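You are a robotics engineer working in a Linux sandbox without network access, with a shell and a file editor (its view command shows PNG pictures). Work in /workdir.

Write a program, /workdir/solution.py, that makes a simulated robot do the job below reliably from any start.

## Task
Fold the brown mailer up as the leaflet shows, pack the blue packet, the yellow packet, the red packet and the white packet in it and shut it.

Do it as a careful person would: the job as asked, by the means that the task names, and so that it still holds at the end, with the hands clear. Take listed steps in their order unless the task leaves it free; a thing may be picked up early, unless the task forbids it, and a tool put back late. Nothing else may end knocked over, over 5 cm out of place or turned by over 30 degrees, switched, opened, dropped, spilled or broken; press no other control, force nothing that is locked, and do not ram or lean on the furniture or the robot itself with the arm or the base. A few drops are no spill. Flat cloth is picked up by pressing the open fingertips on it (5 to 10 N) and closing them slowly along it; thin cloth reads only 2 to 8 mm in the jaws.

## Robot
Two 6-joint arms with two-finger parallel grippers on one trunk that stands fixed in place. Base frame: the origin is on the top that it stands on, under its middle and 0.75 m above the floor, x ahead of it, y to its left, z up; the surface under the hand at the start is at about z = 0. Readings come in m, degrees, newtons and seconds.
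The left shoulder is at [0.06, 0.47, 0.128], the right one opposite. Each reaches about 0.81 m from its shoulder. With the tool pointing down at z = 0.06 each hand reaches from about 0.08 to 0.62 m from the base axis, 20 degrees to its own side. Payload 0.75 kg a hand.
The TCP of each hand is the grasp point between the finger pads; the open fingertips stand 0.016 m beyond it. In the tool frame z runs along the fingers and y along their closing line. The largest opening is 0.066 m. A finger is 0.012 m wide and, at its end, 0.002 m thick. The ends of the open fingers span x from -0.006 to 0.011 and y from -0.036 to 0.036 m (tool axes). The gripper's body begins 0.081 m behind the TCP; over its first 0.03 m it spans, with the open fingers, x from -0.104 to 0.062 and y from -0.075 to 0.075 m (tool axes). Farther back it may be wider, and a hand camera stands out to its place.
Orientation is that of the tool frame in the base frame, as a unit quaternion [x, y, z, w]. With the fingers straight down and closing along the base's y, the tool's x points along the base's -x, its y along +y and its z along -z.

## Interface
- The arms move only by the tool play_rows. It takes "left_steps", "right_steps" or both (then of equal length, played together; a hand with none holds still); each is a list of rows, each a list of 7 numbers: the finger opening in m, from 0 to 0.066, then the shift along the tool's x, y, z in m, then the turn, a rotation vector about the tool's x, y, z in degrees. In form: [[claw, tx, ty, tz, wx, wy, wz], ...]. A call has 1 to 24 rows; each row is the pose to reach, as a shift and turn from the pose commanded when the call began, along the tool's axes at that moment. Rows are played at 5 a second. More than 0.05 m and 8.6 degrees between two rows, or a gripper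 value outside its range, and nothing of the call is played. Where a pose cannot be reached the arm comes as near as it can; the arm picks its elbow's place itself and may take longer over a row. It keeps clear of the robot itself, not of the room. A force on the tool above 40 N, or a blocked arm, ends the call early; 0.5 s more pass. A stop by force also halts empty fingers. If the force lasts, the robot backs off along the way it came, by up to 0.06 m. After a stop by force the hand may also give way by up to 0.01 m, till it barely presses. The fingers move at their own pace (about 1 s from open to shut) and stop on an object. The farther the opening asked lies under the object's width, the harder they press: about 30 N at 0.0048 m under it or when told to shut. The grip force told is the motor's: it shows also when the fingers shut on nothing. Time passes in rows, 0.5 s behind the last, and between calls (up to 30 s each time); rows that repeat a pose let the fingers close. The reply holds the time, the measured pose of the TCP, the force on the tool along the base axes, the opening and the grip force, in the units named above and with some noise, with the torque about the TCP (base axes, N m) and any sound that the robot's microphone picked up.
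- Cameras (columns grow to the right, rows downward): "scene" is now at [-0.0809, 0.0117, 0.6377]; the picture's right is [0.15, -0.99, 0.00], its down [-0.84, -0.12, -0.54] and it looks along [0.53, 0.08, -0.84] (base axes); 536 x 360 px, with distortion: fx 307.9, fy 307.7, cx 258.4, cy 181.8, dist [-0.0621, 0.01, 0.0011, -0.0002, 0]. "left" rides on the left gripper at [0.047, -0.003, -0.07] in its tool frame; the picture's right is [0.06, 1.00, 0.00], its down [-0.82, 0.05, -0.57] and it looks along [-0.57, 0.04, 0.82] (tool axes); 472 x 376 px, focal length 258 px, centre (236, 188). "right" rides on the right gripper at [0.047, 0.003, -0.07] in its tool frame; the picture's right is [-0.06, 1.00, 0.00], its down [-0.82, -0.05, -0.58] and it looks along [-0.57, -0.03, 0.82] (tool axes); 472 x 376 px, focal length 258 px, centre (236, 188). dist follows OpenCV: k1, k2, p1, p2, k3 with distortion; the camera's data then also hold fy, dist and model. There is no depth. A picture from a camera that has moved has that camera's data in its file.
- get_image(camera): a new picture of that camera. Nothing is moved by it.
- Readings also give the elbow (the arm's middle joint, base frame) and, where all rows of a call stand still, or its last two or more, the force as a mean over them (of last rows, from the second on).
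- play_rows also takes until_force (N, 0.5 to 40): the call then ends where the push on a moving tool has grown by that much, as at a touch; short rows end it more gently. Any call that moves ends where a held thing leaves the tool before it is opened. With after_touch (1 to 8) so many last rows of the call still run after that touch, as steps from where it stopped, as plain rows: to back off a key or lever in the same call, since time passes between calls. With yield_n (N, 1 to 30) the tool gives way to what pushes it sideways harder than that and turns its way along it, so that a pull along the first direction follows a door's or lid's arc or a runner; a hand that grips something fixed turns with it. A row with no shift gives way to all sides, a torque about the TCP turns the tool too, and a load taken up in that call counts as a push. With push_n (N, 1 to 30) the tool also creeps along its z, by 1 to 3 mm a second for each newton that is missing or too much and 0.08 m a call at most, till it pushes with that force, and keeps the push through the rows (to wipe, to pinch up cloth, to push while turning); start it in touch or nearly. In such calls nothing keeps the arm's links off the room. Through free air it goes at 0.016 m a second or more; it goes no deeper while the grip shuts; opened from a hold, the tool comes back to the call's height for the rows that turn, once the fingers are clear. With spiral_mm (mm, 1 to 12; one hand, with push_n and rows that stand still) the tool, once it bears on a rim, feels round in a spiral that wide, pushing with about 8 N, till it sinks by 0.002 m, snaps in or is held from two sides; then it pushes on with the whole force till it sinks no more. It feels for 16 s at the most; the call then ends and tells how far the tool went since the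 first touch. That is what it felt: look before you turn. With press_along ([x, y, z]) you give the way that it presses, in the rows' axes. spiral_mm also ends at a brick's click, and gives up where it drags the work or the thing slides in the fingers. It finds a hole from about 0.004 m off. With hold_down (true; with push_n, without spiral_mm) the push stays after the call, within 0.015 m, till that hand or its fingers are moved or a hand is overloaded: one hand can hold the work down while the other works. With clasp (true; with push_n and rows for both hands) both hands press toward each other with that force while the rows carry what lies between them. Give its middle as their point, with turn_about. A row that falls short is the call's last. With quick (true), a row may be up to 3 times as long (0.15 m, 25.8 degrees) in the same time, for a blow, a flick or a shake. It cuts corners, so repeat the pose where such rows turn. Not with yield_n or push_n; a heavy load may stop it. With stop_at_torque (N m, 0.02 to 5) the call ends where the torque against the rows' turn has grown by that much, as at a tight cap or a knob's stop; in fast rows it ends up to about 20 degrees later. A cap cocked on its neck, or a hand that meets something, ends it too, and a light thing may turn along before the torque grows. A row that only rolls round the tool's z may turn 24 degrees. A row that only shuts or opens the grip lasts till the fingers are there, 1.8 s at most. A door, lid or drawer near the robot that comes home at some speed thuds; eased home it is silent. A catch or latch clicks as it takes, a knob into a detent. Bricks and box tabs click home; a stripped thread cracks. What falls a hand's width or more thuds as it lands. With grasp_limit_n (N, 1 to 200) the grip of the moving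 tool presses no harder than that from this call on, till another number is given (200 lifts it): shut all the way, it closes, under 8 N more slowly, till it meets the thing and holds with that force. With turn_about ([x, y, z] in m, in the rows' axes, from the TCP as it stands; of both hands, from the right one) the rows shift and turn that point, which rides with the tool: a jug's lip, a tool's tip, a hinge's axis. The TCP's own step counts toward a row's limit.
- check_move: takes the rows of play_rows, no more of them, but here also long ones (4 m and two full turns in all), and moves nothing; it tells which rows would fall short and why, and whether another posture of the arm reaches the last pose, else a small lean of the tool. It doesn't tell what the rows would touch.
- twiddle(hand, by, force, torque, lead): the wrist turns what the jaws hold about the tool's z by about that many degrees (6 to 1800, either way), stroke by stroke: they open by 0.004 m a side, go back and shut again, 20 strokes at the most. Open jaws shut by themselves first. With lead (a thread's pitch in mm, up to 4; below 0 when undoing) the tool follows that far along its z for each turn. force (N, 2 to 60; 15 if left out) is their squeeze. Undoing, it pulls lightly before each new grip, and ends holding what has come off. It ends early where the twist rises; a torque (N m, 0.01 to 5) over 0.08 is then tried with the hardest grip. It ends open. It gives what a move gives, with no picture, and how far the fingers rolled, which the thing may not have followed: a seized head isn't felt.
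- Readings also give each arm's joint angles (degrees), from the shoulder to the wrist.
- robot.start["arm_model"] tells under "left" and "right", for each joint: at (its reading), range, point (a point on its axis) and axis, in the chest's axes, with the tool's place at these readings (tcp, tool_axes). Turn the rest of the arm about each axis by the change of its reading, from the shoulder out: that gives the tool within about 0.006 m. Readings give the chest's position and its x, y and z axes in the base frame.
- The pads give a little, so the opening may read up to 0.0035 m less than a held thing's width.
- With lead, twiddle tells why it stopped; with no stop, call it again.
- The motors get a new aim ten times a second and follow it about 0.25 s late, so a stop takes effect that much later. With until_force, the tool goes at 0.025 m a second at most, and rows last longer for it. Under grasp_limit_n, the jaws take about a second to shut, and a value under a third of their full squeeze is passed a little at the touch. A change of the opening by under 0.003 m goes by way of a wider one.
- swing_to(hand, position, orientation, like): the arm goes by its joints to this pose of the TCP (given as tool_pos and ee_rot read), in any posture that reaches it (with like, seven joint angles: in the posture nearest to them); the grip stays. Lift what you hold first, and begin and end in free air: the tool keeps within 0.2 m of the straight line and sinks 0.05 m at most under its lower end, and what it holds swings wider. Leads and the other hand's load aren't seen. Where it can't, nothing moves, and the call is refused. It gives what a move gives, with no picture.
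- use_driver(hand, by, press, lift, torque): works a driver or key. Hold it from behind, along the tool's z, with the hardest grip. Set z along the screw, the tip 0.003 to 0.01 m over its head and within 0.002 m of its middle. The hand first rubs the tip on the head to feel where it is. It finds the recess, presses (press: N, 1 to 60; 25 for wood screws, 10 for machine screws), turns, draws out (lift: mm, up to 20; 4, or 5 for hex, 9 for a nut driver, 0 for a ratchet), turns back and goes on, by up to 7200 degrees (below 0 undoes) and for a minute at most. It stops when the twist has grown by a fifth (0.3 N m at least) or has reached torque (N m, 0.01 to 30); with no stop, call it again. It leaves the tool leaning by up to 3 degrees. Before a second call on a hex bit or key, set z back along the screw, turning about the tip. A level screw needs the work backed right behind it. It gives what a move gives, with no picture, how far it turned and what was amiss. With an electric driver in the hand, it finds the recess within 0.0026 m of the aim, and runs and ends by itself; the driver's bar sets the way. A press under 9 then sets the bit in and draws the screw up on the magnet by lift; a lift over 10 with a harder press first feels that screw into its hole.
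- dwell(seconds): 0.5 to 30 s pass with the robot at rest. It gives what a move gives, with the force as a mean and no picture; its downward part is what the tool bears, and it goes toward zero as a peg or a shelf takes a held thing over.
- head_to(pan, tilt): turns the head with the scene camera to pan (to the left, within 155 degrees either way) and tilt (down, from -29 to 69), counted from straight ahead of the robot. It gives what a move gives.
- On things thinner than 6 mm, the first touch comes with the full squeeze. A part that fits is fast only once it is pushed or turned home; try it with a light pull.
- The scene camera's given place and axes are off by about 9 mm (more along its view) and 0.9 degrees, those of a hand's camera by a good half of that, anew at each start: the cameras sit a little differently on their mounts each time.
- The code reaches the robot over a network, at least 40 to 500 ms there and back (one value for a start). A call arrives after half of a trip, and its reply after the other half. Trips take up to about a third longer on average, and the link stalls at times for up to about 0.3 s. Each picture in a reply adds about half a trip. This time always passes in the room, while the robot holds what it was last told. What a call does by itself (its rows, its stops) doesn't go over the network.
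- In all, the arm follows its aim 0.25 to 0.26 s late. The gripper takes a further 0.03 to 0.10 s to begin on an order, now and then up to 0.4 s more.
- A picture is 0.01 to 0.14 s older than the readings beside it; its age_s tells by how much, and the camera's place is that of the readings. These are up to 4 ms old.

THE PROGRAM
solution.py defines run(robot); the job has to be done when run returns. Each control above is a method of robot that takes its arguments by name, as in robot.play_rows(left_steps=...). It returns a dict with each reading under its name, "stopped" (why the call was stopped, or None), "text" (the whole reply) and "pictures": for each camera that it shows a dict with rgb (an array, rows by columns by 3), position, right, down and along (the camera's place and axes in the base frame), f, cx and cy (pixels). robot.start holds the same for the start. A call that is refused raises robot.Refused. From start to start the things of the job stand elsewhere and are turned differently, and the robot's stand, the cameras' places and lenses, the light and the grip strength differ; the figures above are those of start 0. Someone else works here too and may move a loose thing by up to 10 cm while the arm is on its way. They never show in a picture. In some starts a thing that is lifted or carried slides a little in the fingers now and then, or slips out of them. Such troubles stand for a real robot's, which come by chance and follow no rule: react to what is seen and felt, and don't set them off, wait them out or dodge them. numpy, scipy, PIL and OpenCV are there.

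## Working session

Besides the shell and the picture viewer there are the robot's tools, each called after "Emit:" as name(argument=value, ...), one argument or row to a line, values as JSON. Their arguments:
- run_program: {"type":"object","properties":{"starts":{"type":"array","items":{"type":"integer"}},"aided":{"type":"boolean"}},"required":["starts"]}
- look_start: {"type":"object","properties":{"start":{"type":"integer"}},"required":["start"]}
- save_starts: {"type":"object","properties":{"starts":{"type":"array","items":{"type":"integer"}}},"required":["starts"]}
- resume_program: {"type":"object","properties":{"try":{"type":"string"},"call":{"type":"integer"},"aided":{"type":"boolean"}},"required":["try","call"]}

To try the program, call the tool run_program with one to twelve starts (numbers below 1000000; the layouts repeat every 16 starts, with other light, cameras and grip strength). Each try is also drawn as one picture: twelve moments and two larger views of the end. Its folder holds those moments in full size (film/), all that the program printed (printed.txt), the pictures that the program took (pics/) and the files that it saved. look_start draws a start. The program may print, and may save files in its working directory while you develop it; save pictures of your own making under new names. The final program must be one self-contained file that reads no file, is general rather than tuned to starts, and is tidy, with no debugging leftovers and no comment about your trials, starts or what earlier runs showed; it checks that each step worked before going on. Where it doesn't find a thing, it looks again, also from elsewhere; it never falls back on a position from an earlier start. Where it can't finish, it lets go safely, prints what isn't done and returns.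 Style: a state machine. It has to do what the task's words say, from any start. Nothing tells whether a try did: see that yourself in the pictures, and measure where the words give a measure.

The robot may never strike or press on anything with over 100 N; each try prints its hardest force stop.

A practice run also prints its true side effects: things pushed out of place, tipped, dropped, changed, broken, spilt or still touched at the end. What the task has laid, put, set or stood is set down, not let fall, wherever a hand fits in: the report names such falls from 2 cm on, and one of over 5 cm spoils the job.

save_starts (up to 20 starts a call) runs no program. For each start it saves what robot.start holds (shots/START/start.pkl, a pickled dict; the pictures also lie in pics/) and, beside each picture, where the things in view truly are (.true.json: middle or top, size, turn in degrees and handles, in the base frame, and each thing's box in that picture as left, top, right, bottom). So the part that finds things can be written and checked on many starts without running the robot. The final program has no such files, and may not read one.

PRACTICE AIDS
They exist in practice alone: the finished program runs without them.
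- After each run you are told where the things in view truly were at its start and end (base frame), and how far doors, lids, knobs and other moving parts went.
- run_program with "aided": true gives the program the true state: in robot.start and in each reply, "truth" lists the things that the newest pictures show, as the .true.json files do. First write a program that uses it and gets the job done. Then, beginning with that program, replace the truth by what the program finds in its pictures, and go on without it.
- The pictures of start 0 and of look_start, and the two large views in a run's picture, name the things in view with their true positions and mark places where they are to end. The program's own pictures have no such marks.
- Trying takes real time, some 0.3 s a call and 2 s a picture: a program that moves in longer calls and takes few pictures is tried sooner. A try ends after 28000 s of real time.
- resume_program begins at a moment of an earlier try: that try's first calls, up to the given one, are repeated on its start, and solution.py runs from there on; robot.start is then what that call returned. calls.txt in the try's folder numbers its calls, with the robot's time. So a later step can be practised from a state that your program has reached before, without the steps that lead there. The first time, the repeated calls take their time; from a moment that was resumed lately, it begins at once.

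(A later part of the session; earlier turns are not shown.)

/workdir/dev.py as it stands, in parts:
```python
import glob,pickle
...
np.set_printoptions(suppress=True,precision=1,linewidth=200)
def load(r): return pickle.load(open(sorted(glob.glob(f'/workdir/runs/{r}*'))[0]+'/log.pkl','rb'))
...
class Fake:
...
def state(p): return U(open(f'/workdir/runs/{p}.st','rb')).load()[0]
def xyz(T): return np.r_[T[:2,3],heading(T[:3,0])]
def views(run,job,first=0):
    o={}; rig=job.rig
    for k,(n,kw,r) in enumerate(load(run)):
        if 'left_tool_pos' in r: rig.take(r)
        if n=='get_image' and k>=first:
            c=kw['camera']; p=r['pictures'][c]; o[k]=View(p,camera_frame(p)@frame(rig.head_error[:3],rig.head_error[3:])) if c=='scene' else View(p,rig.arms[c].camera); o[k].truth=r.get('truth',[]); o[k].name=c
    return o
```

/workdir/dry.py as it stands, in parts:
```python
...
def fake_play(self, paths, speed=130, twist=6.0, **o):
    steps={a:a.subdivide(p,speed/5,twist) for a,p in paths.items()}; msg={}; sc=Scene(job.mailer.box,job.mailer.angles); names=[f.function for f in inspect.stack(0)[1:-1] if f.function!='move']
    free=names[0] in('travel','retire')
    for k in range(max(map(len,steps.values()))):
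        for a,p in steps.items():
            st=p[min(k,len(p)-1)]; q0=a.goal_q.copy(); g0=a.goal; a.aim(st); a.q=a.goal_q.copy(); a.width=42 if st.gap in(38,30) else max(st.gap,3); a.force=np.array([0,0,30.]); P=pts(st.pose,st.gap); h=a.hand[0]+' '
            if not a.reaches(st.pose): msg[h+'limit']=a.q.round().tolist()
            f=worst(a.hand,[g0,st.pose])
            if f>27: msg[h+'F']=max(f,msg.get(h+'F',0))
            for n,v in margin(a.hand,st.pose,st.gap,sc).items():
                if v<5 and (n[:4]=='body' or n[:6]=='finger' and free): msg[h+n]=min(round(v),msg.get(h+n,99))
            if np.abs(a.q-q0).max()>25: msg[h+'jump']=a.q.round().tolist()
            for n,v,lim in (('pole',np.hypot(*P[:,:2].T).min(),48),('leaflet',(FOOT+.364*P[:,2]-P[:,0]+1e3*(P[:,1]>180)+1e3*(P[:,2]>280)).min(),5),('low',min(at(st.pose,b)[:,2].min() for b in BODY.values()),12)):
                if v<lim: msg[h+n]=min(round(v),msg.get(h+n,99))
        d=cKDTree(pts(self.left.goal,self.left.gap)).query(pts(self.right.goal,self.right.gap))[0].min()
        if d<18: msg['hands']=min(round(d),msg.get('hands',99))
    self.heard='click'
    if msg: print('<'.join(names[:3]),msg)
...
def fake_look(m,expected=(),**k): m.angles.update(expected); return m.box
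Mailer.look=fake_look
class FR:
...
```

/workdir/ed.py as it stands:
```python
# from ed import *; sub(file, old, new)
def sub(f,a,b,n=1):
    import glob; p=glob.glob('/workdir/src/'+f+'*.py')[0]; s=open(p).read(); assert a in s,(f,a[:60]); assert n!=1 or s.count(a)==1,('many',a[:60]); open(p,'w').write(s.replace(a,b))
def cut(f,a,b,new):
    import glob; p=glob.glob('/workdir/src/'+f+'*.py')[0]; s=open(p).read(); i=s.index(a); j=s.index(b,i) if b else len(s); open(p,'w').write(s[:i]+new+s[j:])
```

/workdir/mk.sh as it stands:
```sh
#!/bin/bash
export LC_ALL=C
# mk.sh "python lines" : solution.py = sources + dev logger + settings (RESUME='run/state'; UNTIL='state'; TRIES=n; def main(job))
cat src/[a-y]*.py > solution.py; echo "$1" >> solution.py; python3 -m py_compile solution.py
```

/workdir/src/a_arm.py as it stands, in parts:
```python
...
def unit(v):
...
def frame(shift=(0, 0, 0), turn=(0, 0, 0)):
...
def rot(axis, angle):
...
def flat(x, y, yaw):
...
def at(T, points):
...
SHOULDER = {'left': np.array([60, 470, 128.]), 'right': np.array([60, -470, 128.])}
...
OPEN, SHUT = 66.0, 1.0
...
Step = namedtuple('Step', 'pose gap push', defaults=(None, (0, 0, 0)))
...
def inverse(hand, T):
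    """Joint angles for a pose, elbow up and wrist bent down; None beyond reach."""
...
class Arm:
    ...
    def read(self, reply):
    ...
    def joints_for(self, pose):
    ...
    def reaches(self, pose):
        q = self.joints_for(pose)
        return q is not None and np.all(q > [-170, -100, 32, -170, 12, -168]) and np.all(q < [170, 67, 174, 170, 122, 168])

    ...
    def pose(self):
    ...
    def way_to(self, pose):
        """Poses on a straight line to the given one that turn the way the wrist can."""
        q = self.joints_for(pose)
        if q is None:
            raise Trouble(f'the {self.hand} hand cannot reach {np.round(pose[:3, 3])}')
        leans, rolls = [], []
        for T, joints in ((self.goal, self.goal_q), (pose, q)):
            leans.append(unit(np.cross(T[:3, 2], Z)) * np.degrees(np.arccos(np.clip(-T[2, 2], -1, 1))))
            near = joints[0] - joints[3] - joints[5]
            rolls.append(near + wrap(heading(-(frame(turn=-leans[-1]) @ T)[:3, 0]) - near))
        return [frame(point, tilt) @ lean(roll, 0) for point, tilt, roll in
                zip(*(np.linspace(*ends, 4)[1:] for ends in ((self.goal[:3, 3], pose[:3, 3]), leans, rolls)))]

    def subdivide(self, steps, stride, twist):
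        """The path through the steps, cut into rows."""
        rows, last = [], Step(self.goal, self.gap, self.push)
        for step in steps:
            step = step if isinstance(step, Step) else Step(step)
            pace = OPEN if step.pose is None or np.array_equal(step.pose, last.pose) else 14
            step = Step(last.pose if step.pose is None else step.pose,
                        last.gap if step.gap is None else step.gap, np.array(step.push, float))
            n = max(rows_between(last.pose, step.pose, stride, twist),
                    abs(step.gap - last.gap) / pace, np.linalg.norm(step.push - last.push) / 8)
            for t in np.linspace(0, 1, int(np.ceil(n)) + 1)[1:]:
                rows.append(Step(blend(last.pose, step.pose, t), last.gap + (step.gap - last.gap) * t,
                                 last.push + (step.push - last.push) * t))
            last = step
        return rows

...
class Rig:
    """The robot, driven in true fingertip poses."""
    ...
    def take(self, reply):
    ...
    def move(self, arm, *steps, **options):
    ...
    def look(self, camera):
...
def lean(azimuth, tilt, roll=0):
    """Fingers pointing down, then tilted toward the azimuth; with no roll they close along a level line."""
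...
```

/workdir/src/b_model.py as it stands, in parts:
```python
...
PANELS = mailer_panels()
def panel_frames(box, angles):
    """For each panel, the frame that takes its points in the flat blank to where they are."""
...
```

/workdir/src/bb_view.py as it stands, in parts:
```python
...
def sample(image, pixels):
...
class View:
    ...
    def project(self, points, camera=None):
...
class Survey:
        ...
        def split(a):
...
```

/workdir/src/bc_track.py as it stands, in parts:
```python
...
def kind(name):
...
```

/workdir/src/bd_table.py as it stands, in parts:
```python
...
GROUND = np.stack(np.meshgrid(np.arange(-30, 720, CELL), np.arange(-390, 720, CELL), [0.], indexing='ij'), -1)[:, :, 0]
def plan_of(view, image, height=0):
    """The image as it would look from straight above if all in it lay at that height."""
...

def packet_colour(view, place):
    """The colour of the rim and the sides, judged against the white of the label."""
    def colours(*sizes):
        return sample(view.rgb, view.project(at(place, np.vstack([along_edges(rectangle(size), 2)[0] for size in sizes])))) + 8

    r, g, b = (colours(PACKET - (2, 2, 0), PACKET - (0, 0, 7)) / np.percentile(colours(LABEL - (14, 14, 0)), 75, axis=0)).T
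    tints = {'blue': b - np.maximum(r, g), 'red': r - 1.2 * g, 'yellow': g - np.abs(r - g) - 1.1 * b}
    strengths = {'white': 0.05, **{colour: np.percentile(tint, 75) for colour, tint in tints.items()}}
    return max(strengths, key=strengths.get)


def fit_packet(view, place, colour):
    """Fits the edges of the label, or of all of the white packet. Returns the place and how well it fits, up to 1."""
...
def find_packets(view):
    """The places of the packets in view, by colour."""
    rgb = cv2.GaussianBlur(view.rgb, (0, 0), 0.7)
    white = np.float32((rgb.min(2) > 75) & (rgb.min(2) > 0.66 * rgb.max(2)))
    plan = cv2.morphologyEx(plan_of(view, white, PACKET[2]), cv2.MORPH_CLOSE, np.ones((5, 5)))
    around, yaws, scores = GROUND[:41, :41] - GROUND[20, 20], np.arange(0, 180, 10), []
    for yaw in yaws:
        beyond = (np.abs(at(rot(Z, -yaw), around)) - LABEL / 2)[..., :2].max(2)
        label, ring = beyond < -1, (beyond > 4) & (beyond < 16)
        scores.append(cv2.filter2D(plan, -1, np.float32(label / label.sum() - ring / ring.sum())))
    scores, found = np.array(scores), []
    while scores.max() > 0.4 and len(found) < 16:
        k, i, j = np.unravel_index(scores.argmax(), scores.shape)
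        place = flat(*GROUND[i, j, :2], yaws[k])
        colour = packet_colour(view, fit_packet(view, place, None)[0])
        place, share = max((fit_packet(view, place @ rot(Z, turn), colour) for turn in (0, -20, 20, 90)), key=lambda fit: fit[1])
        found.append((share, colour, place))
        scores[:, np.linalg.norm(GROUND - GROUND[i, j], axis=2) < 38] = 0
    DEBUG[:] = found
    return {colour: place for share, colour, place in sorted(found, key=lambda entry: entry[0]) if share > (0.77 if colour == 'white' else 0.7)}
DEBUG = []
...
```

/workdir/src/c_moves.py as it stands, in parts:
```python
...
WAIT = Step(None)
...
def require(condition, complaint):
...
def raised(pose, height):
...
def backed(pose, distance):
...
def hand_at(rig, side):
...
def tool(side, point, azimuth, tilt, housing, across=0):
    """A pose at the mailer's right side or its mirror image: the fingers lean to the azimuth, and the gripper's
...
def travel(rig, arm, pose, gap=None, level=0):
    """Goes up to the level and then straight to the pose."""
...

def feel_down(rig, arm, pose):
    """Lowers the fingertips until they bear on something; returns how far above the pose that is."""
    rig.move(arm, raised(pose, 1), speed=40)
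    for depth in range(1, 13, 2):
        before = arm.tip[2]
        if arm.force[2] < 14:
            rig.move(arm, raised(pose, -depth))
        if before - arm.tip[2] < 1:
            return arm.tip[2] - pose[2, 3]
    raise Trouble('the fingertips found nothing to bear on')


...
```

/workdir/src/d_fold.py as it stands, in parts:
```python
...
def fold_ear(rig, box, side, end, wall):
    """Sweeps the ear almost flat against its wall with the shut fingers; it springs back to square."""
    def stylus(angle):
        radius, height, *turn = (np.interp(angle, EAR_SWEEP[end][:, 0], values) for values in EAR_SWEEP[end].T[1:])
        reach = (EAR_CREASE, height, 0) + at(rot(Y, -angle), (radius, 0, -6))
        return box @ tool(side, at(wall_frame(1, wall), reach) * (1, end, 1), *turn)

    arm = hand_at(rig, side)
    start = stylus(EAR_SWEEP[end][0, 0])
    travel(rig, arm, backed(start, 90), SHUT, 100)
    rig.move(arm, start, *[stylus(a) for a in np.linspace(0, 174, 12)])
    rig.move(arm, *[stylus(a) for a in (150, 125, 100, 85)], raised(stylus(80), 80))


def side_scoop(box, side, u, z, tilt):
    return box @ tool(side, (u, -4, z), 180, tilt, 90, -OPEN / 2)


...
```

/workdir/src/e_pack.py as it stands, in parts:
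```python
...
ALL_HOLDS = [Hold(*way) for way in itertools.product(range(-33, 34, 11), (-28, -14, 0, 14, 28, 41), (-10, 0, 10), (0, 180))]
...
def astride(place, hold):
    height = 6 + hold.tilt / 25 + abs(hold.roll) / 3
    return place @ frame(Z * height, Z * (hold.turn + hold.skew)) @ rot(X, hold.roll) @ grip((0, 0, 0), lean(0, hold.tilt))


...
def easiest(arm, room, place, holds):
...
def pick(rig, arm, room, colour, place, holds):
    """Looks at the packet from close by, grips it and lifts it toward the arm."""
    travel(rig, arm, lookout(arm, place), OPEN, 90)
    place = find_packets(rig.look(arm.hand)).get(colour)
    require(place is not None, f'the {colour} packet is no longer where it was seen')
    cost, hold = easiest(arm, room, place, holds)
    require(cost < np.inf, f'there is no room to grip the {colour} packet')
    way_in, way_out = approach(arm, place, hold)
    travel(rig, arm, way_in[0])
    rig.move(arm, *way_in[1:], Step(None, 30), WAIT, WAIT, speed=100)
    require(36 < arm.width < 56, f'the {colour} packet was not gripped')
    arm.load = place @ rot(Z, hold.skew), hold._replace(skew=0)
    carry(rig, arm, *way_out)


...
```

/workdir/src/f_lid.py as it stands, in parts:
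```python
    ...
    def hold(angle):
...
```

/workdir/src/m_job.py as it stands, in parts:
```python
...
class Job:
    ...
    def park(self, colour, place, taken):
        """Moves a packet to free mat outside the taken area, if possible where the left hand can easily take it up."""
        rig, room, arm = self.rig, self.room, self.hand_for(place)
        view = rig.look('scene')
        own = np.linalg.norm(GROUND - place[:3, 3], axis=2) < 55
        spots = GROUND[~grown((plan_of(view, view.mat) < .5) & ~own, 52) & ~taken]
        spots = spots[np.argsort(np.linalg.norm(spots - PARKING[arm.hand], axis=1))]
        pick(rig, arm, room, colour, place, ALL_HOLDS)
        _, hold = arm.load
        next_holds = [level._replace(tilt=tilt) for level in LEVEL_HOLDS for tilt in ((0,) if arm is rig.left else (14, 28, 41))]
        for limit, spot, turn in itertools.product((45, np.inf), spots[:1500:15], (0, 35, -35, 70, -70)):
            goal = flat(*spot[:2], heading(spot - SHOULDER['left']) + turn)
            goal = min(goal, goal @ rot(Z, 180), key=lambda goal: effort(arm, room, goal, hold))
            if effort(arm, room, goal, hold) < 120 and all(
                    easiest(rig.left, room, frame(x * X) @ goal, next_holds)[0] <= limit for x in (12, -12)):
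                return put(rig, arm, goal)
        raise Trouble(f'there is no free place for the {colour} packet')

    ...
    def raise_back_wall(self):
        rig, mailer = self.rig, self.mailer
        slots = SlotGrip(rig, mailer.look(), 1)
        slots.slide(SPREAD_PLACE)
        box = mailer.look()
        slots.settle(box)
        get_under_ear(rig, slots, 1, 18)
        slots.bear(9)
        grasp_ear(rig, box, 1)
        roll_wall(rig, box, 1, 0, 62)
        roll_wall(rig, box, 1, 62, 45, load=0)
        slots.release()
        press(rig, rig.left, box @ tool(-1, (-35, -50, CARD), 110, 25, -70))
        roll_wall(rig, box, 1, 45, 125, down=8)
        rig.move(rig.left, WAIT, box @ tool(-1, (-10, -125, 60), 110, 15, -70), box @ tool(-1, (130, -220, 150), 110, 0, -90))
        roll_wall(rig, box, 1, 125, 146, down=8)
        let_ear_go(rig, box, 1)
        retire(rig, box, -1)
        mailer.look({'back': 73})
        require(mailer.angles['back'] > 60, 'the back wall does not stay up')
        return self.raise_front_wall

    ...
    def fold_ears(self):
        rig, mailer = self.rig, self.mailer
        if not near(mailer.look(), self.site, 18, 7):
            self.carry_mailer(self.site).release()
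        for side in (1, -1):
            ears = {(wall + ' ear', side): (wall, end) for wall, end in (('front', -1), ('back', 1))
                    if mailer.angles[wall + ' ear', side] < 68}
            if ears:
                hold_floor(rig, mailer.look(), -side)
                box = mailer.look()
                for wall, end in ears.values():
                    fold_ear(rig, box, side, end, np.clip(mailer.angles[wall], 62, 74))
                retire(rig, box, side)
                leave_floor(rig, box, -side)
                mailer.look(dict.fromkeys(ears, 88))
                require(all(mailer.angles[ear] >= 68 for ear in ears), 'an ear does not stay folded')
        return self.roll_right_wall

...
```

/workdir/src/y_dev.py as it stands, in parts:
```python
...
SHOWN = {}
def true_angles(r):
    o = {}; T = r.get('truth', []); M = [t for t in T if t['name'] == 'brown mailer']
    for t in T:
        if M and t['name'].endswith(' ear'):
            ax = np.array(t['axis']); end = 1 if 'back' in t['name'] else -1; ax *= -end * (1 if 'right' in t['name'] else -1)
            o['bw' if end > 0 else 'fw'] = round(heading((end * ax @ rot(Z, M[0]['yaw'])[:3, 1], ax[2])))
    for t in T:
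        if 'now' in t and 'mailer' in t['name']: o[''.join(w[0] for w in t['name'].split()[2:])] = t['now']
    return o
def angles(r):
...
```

```bash
cd /workdir && cat > why.sh <<'E'
#!/bin/bash
# why.sh [lines] : states, troubles and the lines before the last-state's first trouble of the newest run
N=$(ls runs | tail -1 | cut -c1-3); for d in $(ls -d runs/${N}_* | sort -t t -k3 -n); do f=$d/out.txt; echo "== $d: $(grep STATE $f | tail -1 | cut -d' ' -f3-5)"; grep -E '^[a-z]|^EXC|^The' $f | cut -c1-${2:-130}; s=$(grep -E '^[a-z].*:' $f | tail -1 | cut -d: -f1); n=$(grep -nE "^$s:|^EXC" $f | head -1 | cut -d: -f1); [ "${1:-8}" != 0 ] && head -n $((${n:-9999}-1)) $f | tail -n ${1:-8} | cut -c1-130; done; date
E
chmod +x why.sh; ./why.sh 10
```

```text
== runs/072_start0: fold_ears2 call 284
fold ears: a pose was out of reach
fold ears: a pose was out of reach
268  .travel<hover r e-1,1,-0 F-4,-10,-1 w0.0 
269  .hover<press r e-2,0,-1 F0,2,4 w0.0 rfe=84
270  .feel_down r e-2,1,-1 F0,1,4 w0.0 rfe=81
271  .feel_down r e-2,1,1 F0,-1,7 w0.0 
272  .press r e-2,2,1 F3,3,14 w0.0 
273  .press r e-2,2,0 F3,7,24 w0.0 
274 LOOK fold_ears q228 231,82,-89 err -1.3,-4.8,-0.9 rfe=88(81)
275  .travel<fold_ear l e1,-1,-0 F4,-1,3 w0.0 
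TEXT 276 ["left hand out of reach, approached as far as the arm can: row 2 (row 2: the arm would meet the robot's body; short by 0
278  .fold_ear l e-0,0,0 F-0,-3,-1 w0.0 
== runs/072_start4: spread_blank2 call 87
spread blank: a pose was out of reach
spread blank: a pose was out of reach
63  .carry<put l e1,-1,-1 F2,0,5 w40.0 
64  .put l e1,-1,-1 F0,-0,3 w60.2 
65  .put l e0,-1,-0 F7,5,-0 w60.2 
66  .travel<put l e-2,1,1 F-6,2,-5 w60.2 
71  .travel<pick l e-2,1,-3 F-2,9,-1 w66.1 
73  .travel<pick l e0,-1,-0 F-3,10,-2 w66.1 
74  .pick l e0,-0,-1 F0,-2,7 w40.0 
75  .carry<pick l e-1,-1,-1 F3,-11,-3 w40.0 
TEXT 76 ["left hand out of reach, approached as far as the arm can: row 9 (row 9: the arm would meet the robot's body; short by 0.
78  .travel<put l e-1,-1,0 F-2,-0,-3 w40.0 
== runs/072_start8: fold_ears2 call 281
fold ears: an ear does not stay folded
fold ears: an ear does not stay folded
272  .fold_ear r e0,1,0 F-0,2,-8 w0.0 rfe=87
273  .travel<fold_ear r e-0,-2,0 F-8,-4,1 w0.0 
274  .fold_ear r e-5,-0,-1 F-5,-14,0 w0.0 bw=63 rbe=163
275  .fold_ear r e1,-0,-1 F1,1,-7 w0.0 rbe=84
276  .retire r e2,3,-1 F5,9,-2 w0.0 
277  .travel<retire r e-0,1,-0 F-6,-6,-5 w0.0 
278  .withdraw<leave_floor l e0,1,-1 F-0,-1,-7 w0.0 
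279  .retire l e0,0,3 F7,-4,1 w0.0 
280  .travel<retire l e-1,-0,0 F-7,0,-5 w0.0 
281 LOOK fold_ears q274 235,83,-90 err -2.7,1.9,-0.2
== runs/072_start13: clear_work_area2 call 110
clear work area: the white packet was not gripped
clear work area: the white packet is no longer where it was seen
86  .travel<survey_arms r e-1,-4,-2 F-4,-10,-2 w66.1 
88  .travel<survey_arms r e1,-2,-1 F-8,-14,-4 w66.1 
90  .travel<survey_arms r e-1,1,-1 F-0,1,3 w66.1 
92  .travel<survey_arms r e0,-1,1 F6,14,-0 w66.1 
94  .travel<survey_arms r e-0,-0,-1 F-4,-14,1 w66.1 
96  .travel<survey_arms r e1,-1,3 F5,9,-0 w66.1 
98  .travel<survey_arms r e1,-0,1 F0,0,-5 w66.1 
103  .travel<pick l e-4,1,-2 F-10,5,-2 w65.8 
105  .travel<pick l e0,1,-1 F2,-0,4 w65.8 
106  .pick l e6,-0,7 F-5,3,7 w30.8 
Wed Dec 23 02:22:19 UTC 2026
```

```bash
cd /workdir && grep TEXT runs/072_start[04]/out.txt | grep reach | cut -c60-260; sed -i 's/^def true_angles(r):/TRUE = {}\ndef true_angles(r):/; s/T, A = true_thing(L, .brown mailer.), true_angles(L.last)/T, A = true_thing(L, "brown mailer"), {k: v for n, kw, r in L.log for k, v in true_angles(r).items()}/' src/y_dev.py; cat > t1.py <<'E'
exec(open('dev.py').read())
j=state('072_start8/fold_ears2'); print({k:round(v) for k,v in j.mailer.angles.items() if abs(v)>5})
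V=views('072_start8',j,281); v=V[281]; im=cv2.resize(np.uint8(v.rgb),None,fx=2,fy=2)
F=panel_frames(j.mailer.box,j.mailer.angles)
for n,p in PANELS.items():
    if 'ear' in kind(n): cv2.polylines(im,[np.int32((v.project(at(F[n],[(x,y,1.5) for x,y in p.outline]))+.5)*2)],True,(255,0,0),1)
a=im[260:636,520:1000]
j=state('072_start13/clear_work_area'); V=views('072_start13',j,100); L=[v for v in V.values() if v.name=='left']
for v in L:
    F=find_packets(v); print([(round(s,2),c,xyz(p)) for s,c,p in DEBUG][:4], 'white' in F and easiest(j.rig.left,j.room,F['white'],ALL_HOLDS))
print(j.room.wall,xyz(j.room.leaflet))
cv2.imwrite('v/m.png',np.hstack([a,np.uint8(L[-1].rgb)])[...,::-1])
E
python3 t1.py; sed -n '/^106/,$p' runs/072_start13/out.txt | cut -c1-80 | grep -vE "survey|let_go|retire" | head -20
```

```text
approached as far as the arm can: row 2 (row 2: the arm would meet the robot's body; short by 0.023 m and 1.0 degrees)"]
approached as far as the arm can: row 5 (row 5: the arm would meet the robot's body; short by 0.007 m and 0.0 degrees)"]
approached as far as the arm can: row 3 (row 3: the arm would meet the robot's body; short by 0.022 m and 0.0 degrees)"]
approached as far as the arm can: row 2 (row 2: the arm would meet the robot's body; short by 0.017 m and 0.0 degrees)"]
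approached as far as the arm can: row 6 (row 6: the arm would meet the robot's body; short by 0.015 m and 0.0 degrees)"]
approached as far as the arm can: row 3 (row 3: the arm would meet the robot's body; short by 0.023 m and 0.0 degrees)"]
pproached as far as the arm can: row 9 (row 9: the arm would meet the robot's body; short by 0.026 m and 7.0 degrees)"]
approached as far as the arm can: row 9 (row 9: the arm would meet the robot's body; short by 0.027 m and 7.0 degrees)"]
{'front': 72, 'back': 63, ('back ear', 1): 83}
[(np.float64(0.5), 'white', array([568.4, 103.7,   0.4])), (0, 'white', array([513., 117.,   0.])), (np.float64(1.0), 'white', array([ 545.8,  188.7, -136.4])), (0, 'white', array([585., -12., 120.]))] (np.float64(181.08861974333595), Hold(skew=11, tilt=0, roll=-10, turn=180))
[(np.float64(0.95), 'red', array([305.1, -65.9,  97.2])), (0, 'white', array([ 273., -243.,   70.])), (np.float64(0.6), 'yellow', array([226.5, -87.5, 132. ])), (np.float64(0.51), 'white', array([ 560.9,  186.9, -118. ]))] False
[(np.float64(1.0), 'yellow', array([227.4, -83.9, 132.8])), (np.float64(1.0), 'red', array([305.8, -63.3,  97.6])), (0, 'white', array([ 273.6, -257.5,   95. ])), (0, 'white', array([ 120., -186.,    0.]))] False
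[(0, 'white', array([318., 105.,  90.])), (0, 'white', array([ -30., -243.,   90.])), (0, 'white', array([ -30., -174.,   90.])), (0, 'white', array([ -30., -318.,   90.]))] False
[(np.float64(0.25), 'white', array([299.6, -65.5, 118.3])), (0, 'white', array([ 309., -180.,   90.])), (0, 'white', array([525., 186.,  60.])), (np.float64(0.49), 'white', array([450.5, -55.1,  90.1]))] (np.float64(157.1610367066435), Hold(skew=33, tilt=41, roll=10, turn=180))
[(np.float64(1.0), 'blue', array([568.5, 378. , 158.6])), (0, 'white', array([366., 663.,  90.])), (0, 'white', array([717., 180.,   0.])), (0, 'white', array([633., 315.,   0.]))] False
[(0, 'white', array([546., 591.,  10.])), (0, 'white', array([513., 195.,  60.])), (0, 'white', array([435., 126.,   0.])), (0, 'white', array([711., -87., 120.]))] False
[(np.float64(0.51), 'white', array([ 560.7,  188.7, -118.2])), (np.float64(0.5), 'white', array([570.9, 102.9,   0.2])), (0, 'white', array([510., 117., 170.])), (0, 'white', array([588., -15., 120.]))] False
647.0 [525. -85. -90.]
106  .pick l e6,-0,7 F-5,3,7 w30.8 
clear work area: the white packet was not gripped
110 STATE clear_work_area2 call 110 M122,194,2/-70/0
144  .travel<pick l e-2,-2,1 F-11,6,-2 w66.1 
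clear work area: the white packet is no longer where it was seen
Not done: "clear work area" and the steps after it. Packed: nothing.
END M122,194,2/-70/0 b -22,482,48 y 300,0,-158 r 307,81,167 w 164,398,131
```

View /workdir/v/m.png

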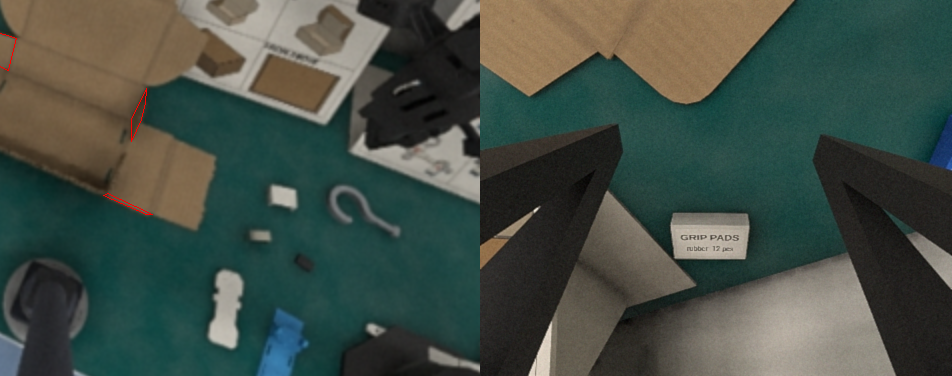

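```bash
cd /workdir && cat > t1.py <<'E'
exec(open('dev.py').read())
for run in ('072_start0','072_start4'):
  L=load(run); rig=Rig(Fake(L[0][2])); a=rig.left
  for k,(n,kw,r) in enumerate(L):
    if 'left_tool_pos' in r: p=a.reported; q=a.q; rig.take(r)
    if 'out of reach' in r['text']:
        print(k,'from',p[:3,3],q,'to',a.reported[:3,3],a.q); print('  ',r['text'][r['text'].index('out of reach')+45:].split('\n')[0][:400])
        for w in kw['left_steps'][:10] if k in(276,76) else ():
            T=p@frame(-Z*16)@frame(1000*np.array(w[1:4]),w[4:])@frame(Z*16); print('     ',T[:3,3],at(T,-Z*215.7),inverse('left',T).round())
        if k>280: break
E
python3 t1.py | cut -c1-200
```

```text
276 from [119.3 289.6  73.8] [-22.2 -48.7 167.3 -52.1  58.2  98.3] to [118.3 273.9  60.2] [-32.  -42.9 168.8 -58.9  47.1 100.5]
   n: row 2 (row 2: the arm would meet the robot's body; short by 0.023 m and 1.0 degrees)
      [117.9 272.8  58.1] [130.9 424.4 211. ] [-33. -42. 169. -59.  46. 101.]
      [116.3 255.6  43.3] [130.  408.2 195.2] [-41. -33. 169. -72.  37. 110.]
      [118.1 234.4  32.6] [131.2 389.7 181.8] [-48. -24. 168. -91.  32. 126.]
      [116.4 217.2  17.5] [130.  373.5 165.4] [ -54.  -14.  167. -111.   31.  144.]
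      [130.3 225.7  17.6] [158.6 379.7 166. ] [-42. -11. 165. -93.  38. 135.]
      [144.9 234.2  17.5] [186.6 385.2 165.7] [-34.  -8. 161. -81.  44. 130.]
      [158.3 234.4  19.2] [207.4 383.1 167.6] [-31.  -6. 158. -75.  47. 126.]
      [170.1 230.1  22.7] [220.7 378.  171.5] [-30.  -4. 155. -73.  48. 124.]
      [178.9 222.2  25.7] [231.7 369.  174.7] [-30.  -3. 152. -71.  49. 121.]
      [188.3 212.9  27.1] [240.1 355.5 180.4] [-32.  -2. 149. -69.  47. 116.]
283 from [118.  274.   60.4] [-31.8 -42.9 168.8 -58.9  47.4 100.6] to [118.7 313.8  95.5] [ -4.2 -55.2 164.5 -46.2  76.6 101.8]
   n: row 5 (row 5: the arm would meet the robot's body; short by 0.007 m and 0.0 degrees)
76 from [126.4 164.6  44.2] [-78.2   0.3 123.8   0.8  55.2  -2.2] to [150.2 347.5  47.9] [-53.9 -33.3 152.9   0.2  58.8 -33. ]
   n: row 9 (row 9: the arm would meet the robot's body; short by 0.026 m and 7.0 degrees)
      [130.7 188.7  43.7] [127.8 191.  259.4] [-76.  -3. 128.   1.  54.  -8.]
      [133.4 212.5  43.3] [130.4 214.3 259. ] [-75.  -7. 133.   1.  54. -13.]
      [136.2 236.4  43. ] [133.1 237.6 258.7] [-73. -11. 137.   1.  54. -18.]
      [138.5 261.9  42.8] [135.9 260.9 258.4] [-70. -15. 141.   1.  54. -23.]
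      [141.2 285.8  42.7] [138.6 284.2 258.3] [-67. -19. 145.   1.  55. -26.]
      [144.  309.7  42.6] [141.3 307.5 258.3] [-63. -24. 148.   1.  56. -30.]
      [146.8 333.7  42.7] [144.1 330.9 258.4] [-59. -28. 151.   1.  58. -32.]
      [149.6 357.8  42.9] [146.9 354.2 258.6] [-53. -33. 154.   1.  60. -33.]
      [152.3 382.   43.2] [149.7 377.7 258.9] [-46. -37. 156.   1.  62. -33.]
      [154.9 406.4  43.6] [152.5 401.2 259.2] [-37. -41. 158.   2.  64. -30.]
100 from [127.  166.1  44.9] [-78.2   0.2 123.7   1.   55.7  -1.8] to [149.  346.4  48.1] [-55.3 -32.9 152.6   0.9  59.1 -34.1]
   n: row 9 (row 9: the arm would meet the robot's body; short by 0.027 m and 7.0 degrees)
```

```bash
cd /workdir && cat > e.py <<'E'
from ed import *
cut('a_','        """Poses on a straight line','\n        q = self.joints_for(pose)','        """Poses on a straight line to the given one, but round the arm\'s own foot, that turn the way the wrist can."""')
cut('a_',"        return [frame(point, tilt) @ lean(roll, 0) for","    def subdivide","""        points, leans, rolls = (np.linspace(*ends, 5) for ends in ((self.goal[:3, 3], pose[:3, 3]), leans, rolls))
        outward = (points - SHOULDER[self.hand]) * (1, 1, 0)
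        radii = np.linalg.norm(outward, axis=1, keepdims=True)
        points += unit(outward) * np.maximum(min(*radii[0], *radii[-1], 200) - radii, 0)
        return [frame(point, tilt) @ lean(roll, 0) for point, tilt, roll in zip(points, leans, rolls)][1:]

""")
sub('d_',"travel(rig, arm, backed(start, 90), SHUT, 100)","travel(rig, arm, backed(start, 90) if end > 0 else raised(start, 75), SHUT, 100)")
sub('bd_',"""        place, share = max((fit_packet(view, place @ rot(Z, turn), colour) for turn in (0, -20, 20, 90)), key=lambda fit: fit[1])""",
"""        starts = (0, 0, 0), (0, 0, -20), (0, 0, 20), (0, 0, 90), (-11, 0, 0), (11, 0, 0), (0, -9, 0), (0, 9, 0)
        place, share = max((fit_packet(view, place @ flat(*start), colour) for start in starts), key=lambda fit: fit[1])""")
sub('bd_',"def packet_colour",'''def bare_mat(view):
    """Where nothing lies on the mat, not even a thing of its own hue."""
    green = cv2.GaussianBlur(view.rgb[..., 1], (0, 0), 0.7)
    usual = cv2.GaussianBlur(green * view.mat, (0, 0), 20) / (cv2.GaussianBlur(view.mat, (0, 0), 20) + 1e-6)
    return plan_of(view, view.mat * (green < 1.35 * usual)) > 0.6


def packet_colour''')
sub('m_',"(plan_of(view, view.mat) < .5) & ~own","~bare_mat(view) & ~own")
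sub('e_',"abs(hold.roll) / 3","abs(hold.roll) / 8")
sub('e_',"""    rig.move(arm, *way_in[1:], Step(None, 30), WAIT, WAIT, speed=100)
""","""    rig.move(arm, *way_in[1:], speed=100)
    trim(rig, arm)
    rig.move(arm, Step(None, 30), WAIT, WAIT)
""")
sub('c_',"def feel_down",'''def trim(rig, arm):
    """Makes up for what the arm has come to rest off its goal."""
    goal = arm.goal[:3, 3]
    for _ in range(2):
        if np.linalg.norm(goal - arm.tip) > 3:
            rig.move(arm, frame(np.clip(0.6 * (goal - arm.tip), -4, 4)) @ arm.goal)


def feel_down''')
sub('m_',"""                box = mailer.look()
                for wall, end in ears.values():
                    fold_ear(rig, box, side, end, np.clip(mailer.angles[wall], 62, 74))
""","""                box = mailer.look()
                view_side(rig, box, side)
                for wall, end in ears.values():
                    fold_ear(rig, box, side, end, np.clip(mailer.angles[wall], 62, 74))
                view_side(rig, box, side)
""")
sub('m_',"""                require(all(mailer.angles[ear] >= 68 for ear in ears), 'an ear does not stay folded')""","""                mailer.angles.update(dict.fromkeys(ears, 88))""")
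sub('d_',"def side_scoop",'''def view_side(rig, box, side):
    """A picture of one side of the mailer from close by."""
    arm = hand_at(rig, side)
    travel(rig, arm, box @ tool(side, (200, 10, 110), 200, 15, 200), OPEN, 100)
    return rig.look(arm.hand)


def side_scoop''')
E
python3 e.py; sed -i "s/for n,v,lim in (('pole'/for n,v,lim in (('base',(np.hypot(*(P-SHOULDER[a.hand])[:,:2].T)-np.interp(P[:,2],(70,105,165,175),(126,85,85,0))).min(),8),('pole'/" dry.py; sed -i "s/^Mailer.look=fake_look/Mailer.look=fake_look; Rig.look=lambda *a:None/" dry.py; python3 dry.py raise_back_wall 226 | cut -c1-170
cat > t1.py <<'E'
exec(open('dev.py').read()); o=[]
for s in (4,8,0,13):
    j=state('072_start%d/spread_blank'%s); V=views('072_start%d'%s,j,36); v=[v for v in V.values() if v.name=='scene'][1]
    im=np.uint8(sample(v.rgb,v.project(GROUND))); im[bare_mat(v)]=(90,0,90); o.append(im[::-1,::-1][20:200,:150])
cv2.imwrite('v/m.png',np.hstack(o)[...,::-1])
E
python3 t1.py
```

```text
== raise_back_wall
feel_down<__init__<raise_back_wall {'l limit': [-77.0, 5.0, 134.0, 17.0, 12.0, -22.0]}
__init__<raise_back_wall {'l limit': [-77.0, 5.0, 134.0, 17.0, 12.0, -22.0]}
get_under_ear<raise_back_wall {'r F': 30}
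bear<raise_back_wall {'l limit': [-77.0, 5.0, 134.0, 17.0, 12.0, -22.0]}
grasp_ear<raise_back_wall {'r F': 32}
roll_wall<raise_back_wall {'r F': 35, 'hands': 18}
roll_wall<raise_back_wall {'hands': 18, 'r F': 29}
release<raise_back_wall {'l limit': [-77.0, 5.0, 134.0, 17.0, 12.0, -22.0]}
roll_wall<raise_back_wall {'r F': 30}
== raise_front_wall
feel_down<press<hold_floor {'l body:lid': 4}
withdraw<leave_floor<raise_front_wall {'l body:lid': 4}
== fold_ears
carry<carry_mailer<fold_ears {'l body:flap': 3}
fold_ear<fold_ears {'r limit': [76.0, -1.0, 136.0, 93.0, 12.0, -102.0], 'r jump': [76.0, 3.0, 138.0, 118.0, 13.0, -128.0]}
fold_ear<fold_ears {'r leaflet': 3, 'r low': 11}
fold_ear<fold_ears {'r F': 28}
fold_ear<fold_ears {'l base': 8}
fold_ear<fold_ears {'l low': 11}
== roll_right_wall
== roll_left_wall
== fake_pack
== fold_left_wing
fold_wing<fold_wing<fold_left_wing {'l body:wingL': -2}
fold_wing<fold_wing<fold_left_wing {'l body:wingL': -2}
== fold_tuck_flap
crease_flap<fold_tuck_flap {'l body:wingL': -2}
crease_flap<fold_tuck_flap {'l body:wingL': 0}
== fold_right_wing
fold_wing<fold_wing<fold_right_wing {'r body:wingR': -2}
fold_wing<fold_wing<fold_right_wing {'r body:wingR': -2}
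== shut_lid
back_up<shut_lid {'r leaflet': -5}
back_up<shut_lid {'r leaflet': 3}
shut_lid {'r leaflet': 5}
```

View /workdir/v/m.png

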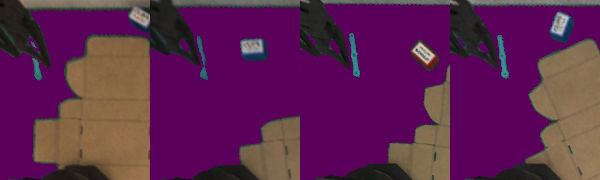

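```bash
cd /workdir && ./mk.sh "TRIES=2"
```

```text
(no output)
```

Emit:
run_program(
  starts=[1,4,11,13],
  aided=true,
)

```text
start 1: the program ran to its end; ended at 1168 s after 526 calls; force stops 0; side effects: none; picture: runs/073_start1/film.png
truly, at the start (base frame, m): brown mailer middle [0.09, 0.264, 0.002], turned -62.0 degrees; blue packet middle [0.486, 0.331, 0.008], turned 32.0 degrees; brown mailer inside top [0.094, 0.266, 0.003], turned -62.0 degrees; yellow packet middle [0.302, 0.033, 0.008], turned -4.0 degrees; red packet middle [0.581, 0.421, 0.008], turned 153.0 degrees; white packet middle [0.13, -0.053, 0.008], turned 176.0 degrees; leaflet middle [0.494, -0.56, 0.133], turned -90.0 degrees; large grey hook middle [0.301, -0.376, 0.005], turned -10.0 degrees; brown mailer tuck flap middle [0.344, 0.399, 0.002], turned to -0.0 degrees (shut 90.0, open 0.0); brown mailer lid middle [0.262, 0.355, 0.002], turned to -0.0 degrees (shut 90.0, open 0.0); brown mailer right lid wing middle [0.32, 0.249, 0.002], turned to 0.0 degrees (shut 90.0, open 0.0); brown mailer left lid wing middle [0.207, 0.462, 0.002], turned to 0.0 degrees (shut 90.0, open 0.0); teal dryer arm middle [0.475, 0.548, 0.008], turned -173.0 degrees; white neck cover middle [0.275, -0.26, 0.007], turned -78.0 degrees; brown mailer back wall middle [0.177, 0.31, 0.002], turned to -0.0 degrees (shut 90.0, open 0.0); black grip pad middle [0.195, -0.305, 0.004], turned -105.0 degrees
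truly, at the end (base frame, m): red packet middle [0.172, 0.132, 0.011], turned 106.0 degrees; white neck cover middle [0.275, -0.26, 0.007], turned -78.0 degrees; wide steel spring middle [0.2, -0.235, 0.01], turned -70.0 degrees; black grip pad middle [0.195, -0.305, 0.004], turned -105.0 degrees; large grey hook middle [0.301, -0.376, 0.005], turned -10.0 degrees; white hanger lever middle [0.094, -0.216, 0.004], turned -85.0 degrees; blue hanger jaw middle [0.074, -0.293, 0.012], turned -96.0 degrees; brown mailer right wall top middle [0.231, 0.001, 0.065], turned to 80.7 degrees (shut 90.0, open 0.0); brown mailer left wall top middle [0.177, 0.204, 0.065], turned to 82.7 degrees (shut 90.0, open 0.0); teal dryer arm middle [0.475, 0.548, 0.008], turned -173.0 degrees; brown mailer right outer wall middle [0.232, -0.003, 0.033], turned to 89.6 degrees (shut 90.0, open 0.0); brown mailer right front ear middle [0.192, -0.009, 0.035], turned to 89.9 degrees (shut 90.0, open 0.0); brown mailer left inner wall middle [0.178, 0.2, 0.034], turned to 96.6 degrees (shut 90.0, open 0.0); brown mailer right inner wall middle [0.23, 0.004, 0.035], turned to 98.6 degrees (shut 90.0, open 0.0); leaflet middle [0.523, -0.065, 0.133], turned -96.0 degrees; grey end stop middle [0.02, -0.39, 0.007], turned -100.0 degrees
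truly, parts that move: brown mailer tuck flap turns from 90 (shut) to 0 (open) degrees: -0 at the start, -1.6 to 116.1 on the way, 88.2 at the end; brown mailer lid turns from 90 (shut) to 0 (open) degrees: -0 at the start, -2.1 to 91 on the way, 91 at the end; brown mailer right lid wing turns from 90 (shut) to 0 (open) degrees: 0 at the start, 0 to 172 on the way, 91.3 at the end; brown mailer left lid wing turns from 90 (shut) to 0 (open) degrees: 0 at the start, 0 to 172 on the way, 90.7 at the end; brown mailer back wall turns from 90 (shut) to 0 (open) degrees: -0 at the start, -0.5 to 140.8 on the way, 90 at the end; brown mailer right back ear turns from 90 (shut) to 0 (open) degrees: 0 at the start, -31.9 to 165.3 on the way, 89.6 at the end; brown mailer right outer wall turns from 90 (shut) to 0 (open) degrees: 0 at the start, 0 to 90.4 on the way, 89.6 at the end; brown mailer right wall top turns from 90 (shut) to 0 (open) degrees: 0 at the start, 0 to 93.9 on the way, 80.7 at the end

start 4: the program ran to its end; ended at 1421 s after 576 calls; force stops 0; side effects: none; picture: runs/073_start4/film.png
truly, at the start (base frame, m): brown mailer middle [0.233, 0.37, 0.002], turned -91.0 degrees; blue packet middle [0.597, 0.291, 0.008], turned -121.0 degrees; brown mailer inside top [0.237, 0.37, 0.003], turned -91.0 degrees; yellow packet middle [0.302, 0.02, 0.008], turned -47.0 degrees; red packet middle [0.363, 0.104, 0.008], turned 11.0 degrees; white packet middle [0.157, 0.046, 0.008], turned -5.0 degrees; leaflet middle [0.494, -0.51, 0.133], turned -90.0 degrees; large grey hook middle [0.301, -0.326, 0.005], turned -10.0 degrees; brown mailer back wall middle [0.331, 0.368, 0.002], turned to -0.0 degrees (shut 90.0, open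 0.0); brown mailer lid middle [0.428, 0.366, 0.002], turned to 0.0 degrees (shut 90.0, open 0.0); brown mailer left lid wing middle [0.432, 0.486, 0.002], turned to 0.0 degrees (shut 90.0, open 0.0); brown mailer left back ear middle [0.333, 0.503, 0.002], turned to 0.0 degrees (shut 90.0, open 0.0); white hanger frame middle [0.157, -0.51, 0.01], turned -90.0 degrees; brown mailer tuck flap middle [0.52, 0.363, 0.002], turned to -0.0 degrees (shut 90.0, open 0.0); brown mailer left outer wall middle [0.237, 0.51, 0.002], turned to 0.0 degrees (shut 90.0, open 0.0); white neck cover middle [0.275, -0.21, 0.007], turned -78.0 degrees
truly, at the end (base frame, m): blue packet middle [0.184, 0.133, 0.011], turned 102.0 degrees; white neck cover middle [0.275, -0.21, 0.007], turned -78.0 degrees; wide steel spring middle [0.2, -0.185, 0.01], turned -70.0 degrees; large grey hook middle [0.301, -0.326, 0.005], turned -10.0 degrees; black grip pad middle [0.195, -0.255, 0.004], turned -105.0 degrees; blue hanger jaw middle [0.074, -0.243, 0.012], turned -96.0 degrees; white hanger lever middle [0.094, -0.166, 0.004], turned -85.0 degrees; brown mailer left wall top middle [0.194, 0.205, 0.065], turned to 80.2 degrees (shut 90.0, open 0.0); brown mailer right wall top middle [0.238, -0.001, 0.065], turned to 82.6 degrees (shut 90.0, open 0.0); brown mailer right outer wall middle [0.238, -0.004, 0.033], turned to 89.6 degrees (shut 90.0, open 0.0); brown mailer right front ear middle [0.198, -0.009, 0.035], turned to 89.9 degrees (shut 90.0, open 0.0); brown mailer left inner wall middle [0.195, 0.201, 0.035], turned to 99.1 degrees (shut 90.0, open 0.0); brown mailer right inner wall middle [0.237, 0.003, 0.034], turned to 96.7 degrees (shut 90.0, open 0.0); brown mailer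 right lid wing middle [0.236, 0.007, 0.04], turned to 90.8 degrees (shut 90.0, open 0.0); teal dryer arm middle [0.475, 0.598, 0.008], turned -173.0 degrees; grey end stop middle [0.02, -0.34, 0.007], turned -100.0 degrees
truly, parts that move: brown mailer back wall turns from 90 (shut) to 0 (open) degrees: -0 at the start, -0.6 to 140.6 on the way, 89.8 at the end; brown mailer lid turns from 90 (shut) to 0 (open) degrees: 0 at the start, -4.4 to 91.1 on the way, 91.1 at the end; brown mailer left lid wing turns from 90 (shut) to 0 (open) degrees: 0 at the start, 0 to 172 on the way, 90.3 at the end; brown mailer left back ear turns from 90 (shut) to 0 (open) degrees: 0 at the start, 0 to 169.1 on the way, 89.6 at the end; brown mailer tuck flap turns from 90 (shut) to 0 (open) degrees: -0 at the start, -1.9 to 115.9 on the way, 88 at the end; brown mailer left outer wall turns from 90 (shut) to 0 (open) degrees: 0 at the start, 0 to 90.3 on the way, 89.6 at the end; brown mailer left wall top turns from 90 (shut) to 0 (open) degrees: 0 at the start, 0 to 90.1 on the way, 80.2 at the end; brown mailer left inner wall turns from 90 (shut) to 0 (open) degrees: 0 at the start, 0 to 109.9 on the way, 99.1 at the end

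start 11: the program ran to its end; ended at 164 s after 76 calls; force stops 0; side effects: none; picture: runs/073_start11/film.png
truly, at the start (base frame, m): brown mailer middle [0.165, 0.229, 0.002], turned -85.0 degrees; blue packet middle [0.563, 0.28, 0.008], turned 70.0 degrees; brown mailer inside top [0.169, 0.229, 0.003], turned -85.0 degrees; yellow packet middle [0.333, -0.043, 0.008], turned -66.0 degrees; red packet middle [0.482, 0.286, 0.011], turned -107.0 degrees; white packet middle [0.323, 0.052, 0.008], turned 69.0 degrees; leaflet middle [0.494, -0.56, 0.133], turned -90.0 degrees; large grey hook middle [0.301, -0.376, 0.005], turned -10.0 degrees; white neck cover middle [0.275, -0.26, 0.007], turned -78.0 degrees; black grip pad middle [0.195, -0.305, 0.004], turned -105.0 degrees; white hanger frame middle [0.157, -0.56, 0.01], turned -90.0 degrees; small grey hook middle [0.28, -0.708, 0.006], turned 10.0 degrees; brown mailer left lid wing middle [0.351, 0.365, 0.002], turned to 0.0 degrees (shut 90.0, open 0.0); brown mailer left back ear middle [0.251, 0.371, 0.002], turned to 0.0 degrees (shut 90.0, open 0.0); wide steel spring middle [0.2, -0.235, 0.01], turned -70.0 degrees; teal dryer arm middle [0.475, 0.548, 0.008], turned -173.0 degrees
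truly, at the end (base frame, m): brown mailer middle [0.165, 0.229, 0.002], turned -85.0 degrees; blue packet middle [0.563, 0.28, 0.008], turned 70.0 degrees; brown mailer inside top [0.169, 0.229, 0.003], turned -85.0 degrees; yellow packet middle [0.333, -0.043, 0.008], turned -66.0 degrees; red packet middle [0.438, 0.468, 0.008], turned 179.0 degrees; white packet middle [0.323, 0.052, 0.008], turned 69.0 degrees; white neck cover middle [0.275, -0.26, 0.007], turned -78.0 degrees; wide steel spring middle [0.2, -0.235, 0.01], turned -70.0 degrees; brown mailer left back ear middle [0.251, 0.371, 0.002], turned to -0.0 degrees (shut 90.0, open 0.0); black grip pad middle [0.195, -0.305, 0.004], turned -105.0 degrees; brown mailer left lid wing middle [0.351, 0.365, 0.002], turned to 0.0 degrees (shut 90.0, open 0.0); large grey hook middle [0.301, -0.376, 0.005], turned -10.0 degrees; brown mailer left wall top middle [0.151, 0.403, 0.002], turned to 0.0 degrees (shut 90.0, open 0.0); brown mailer left inner wall middle [0.148, 0.437, 0.002], turned to 0.0 degrees (shut 90.0, open 0.0); brown mailer left outer wall middle [0.154, 0.368, 0.002], turned to -0.0 degrees (shut 90.0, open 0.0); white hanger lever middle [0.094, -0.216, 0.004], turned -85.0 degrees
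truly, parts that move: brown mailer left lid wing turns from 90 (shut) to 0 (open) degrees: 0 at the start, 0 to 0 on the way, 0 at the end; brown mailer left back ear turns from 90 (shut) to 0 (open) degrees: 0 at the start, 0 to 0 on the way, -0 at the end; brown mailer left wall top turns from 90 (shut) to 0 (open) degrees: 0 at the start, 0 to 0 on the way, 0 at the end; brown mailer left inner wall turns from 90 (shut) to 0 (open) degrees: 0 at the start, 0 to 0 on the way, 0 at the end; brown mailer left outer wall turns from 90 (shut) to 0 (open) degrees: 0 at the start, 0 to 0 on the way, -0 at the end; brown mailer back wall turns from 90 (shut) to 0 (open) degrees: -0 at the start, -0 to -0 on the way, -0 at the end; brown mailer lid turns from 90 (shut) to 0 (open) degrees: -0 at the start, -0 to -0 on the way, 0 at the end; brown mailer tuck flap turns from 90 (shut) to 0 (open) degrees: -0 at the start, -0 to -0 on the way, -0 at the end

start 13: the program ran to its end; ended at 1252 s after 546 calls; force stops 2, the hardest at 48 N; side effects: none; picture: runs/073_start13/film.png
truly, at the start (base frame, m): brown mailer middle [0.215, 0.248, 0.002], turned -67.0 degrees; blue packet middle [0.568, 0.38, 0.008], turned -21.0 degrees; brown mailer inside top [0.218, 0.25, 0.003], turned -67.0 degrees; yellow packet middle [0.104, -0.054, 0.008], turned -47.0 degrees; red packet middle [0.304, -0.067, 0.008], turned 98.0 degrees; white packet middle [0.545, 0.187, 0.008], turned 44.0 degrees; leaflet middle [0.494, -0.56, 0.133], turned -90.0 degrees; brown mailer left lid wing middle [0.347, 0.437, 0.002], turned to 0.0 degrees (shut 90.0, open 0.0); large grey hook middle [0.301, -0.376, 0.005], turned -10.0 degrees; brown mailer lid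 middle [0.393, 0.325, 0.002], turned to 0.0 degrees (shut 90.0, open 0.0); brown mailer tuck flap middle [0.478, 0.362, 0.002], turned to -0.0 degrees (shut 90.0, open 0.0); brown mailer left back ear middle [0.25, 0.41, 0.002], turned to 0.0 degrees (shut 90.0, open 0.0); teal dryer arm middle [0.475, 0.548, 0.008], turned -173.0 degrees; brown mailer back wall middle [0.305, 0.287, 0.002], turned to -0.0 degrees (shut 90.0, open 0.0); white neck cover middle [0.275, -0.26, 0.007], turned -78.0 degrees; brown mailer right lid wing middle [0.443, 0.215, 0.002], turned to 0.0 degrees (shut 90.0, open 0.0)
truly, at the end (base frame, m): brown mailer middle [0.254, 0.139, 0.002], turned -89.0 degrees; blue packet middle [0.23, 0.178, 0.011], turned -88.0 degrees; white neck cover middle [0.275, -0.26, 0.007], turned -78.0 degrees; wide steel spring middle [0.2, -0.235, 0.01], turned -70.0 degrees; black grip pad middle [0.195, -0.305, 0.004], turned -105.0 degrees; large grey hook middle [0.301, -0.376, 0.005], turned -10.0 degrees; white hanger lever middle [0.094, -0.216, 0.004], turned -85.0 degrees; blue hanger jaw middle [0.074, -0.293, 0.012], turned -96.0 degrees; teal dryer arm middle [0.475, 0.548, 0.008], turned -173.0 degrees; brown mailer lid middle [0.266, 0.139, 0.102], turned to 54.0 degrees (shut 90.0, open 0.0); brown mailer right wall top middle [0.256, 0.034, 0.065], turned to 82.3 degrees (shut 90.0, open 0.0); brown mailer right lid wing middle [0.253, 0.043, 0.083], turned to 93.2 degrees (shut 90.0, open 0.0); brown mailer tuck flap middle [0.188, 0.138, 0.126], turned to 61.6 degrees (shut 90.0, open 0.0); leaflet middle [0.522, -0.085, 0.133], turned -90.0 degrees; brown mailer right outer wall middle [0.256, 0.03, 0.033], turned to 89.6 degrees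 (shut 90.0, open 0.0); grey end stop middle [0.02, -0.39, 0.007], turned -100.0 degrees
truly, parts that move: brown mailer left lid wing turns from 90 (shut) to 0 (open) degrees: 0 at the start, 0 to 172 on the way, 90.7 at the end; brown mailer lid turns from 90 (shut) to 0 (open) degrees: 0 at the start, -3.3 to 86.3 on the way, 54 at the end; brown mailer tuck flap turns from 90 (shut) to 0 (open) degrees: -0 at the start, -1.6 to 117.2 on the way, 61.6 at the end; brown mailer left back ear turns from 90 (shut) to 0 (open) degrees: 0 at the start, 0 to 169.9 on the way, 89.6 at the end; brown mailer back wall turns from 90 (shut) to 0 (open) degrees: -0 at the start, -0.5 to 140.7 on the way, 91.1 at the end; brown mailer right lid wing turns from 90 (shut) to 0 (open) degrees: 0 at the start, 0 to 172 on the way, 93.2 at the end; brown mailer left outer wall turns from 90 (shut) to 0 (open) degrees: 0 at the start, 0 to 90.4 on the way, 89.6 at the end; brown mailer left wall top turns from 90 (shut) to 0 (open) degrees: 0 at the start, 0 to 87.9 on the way, 81.1 at the end
```

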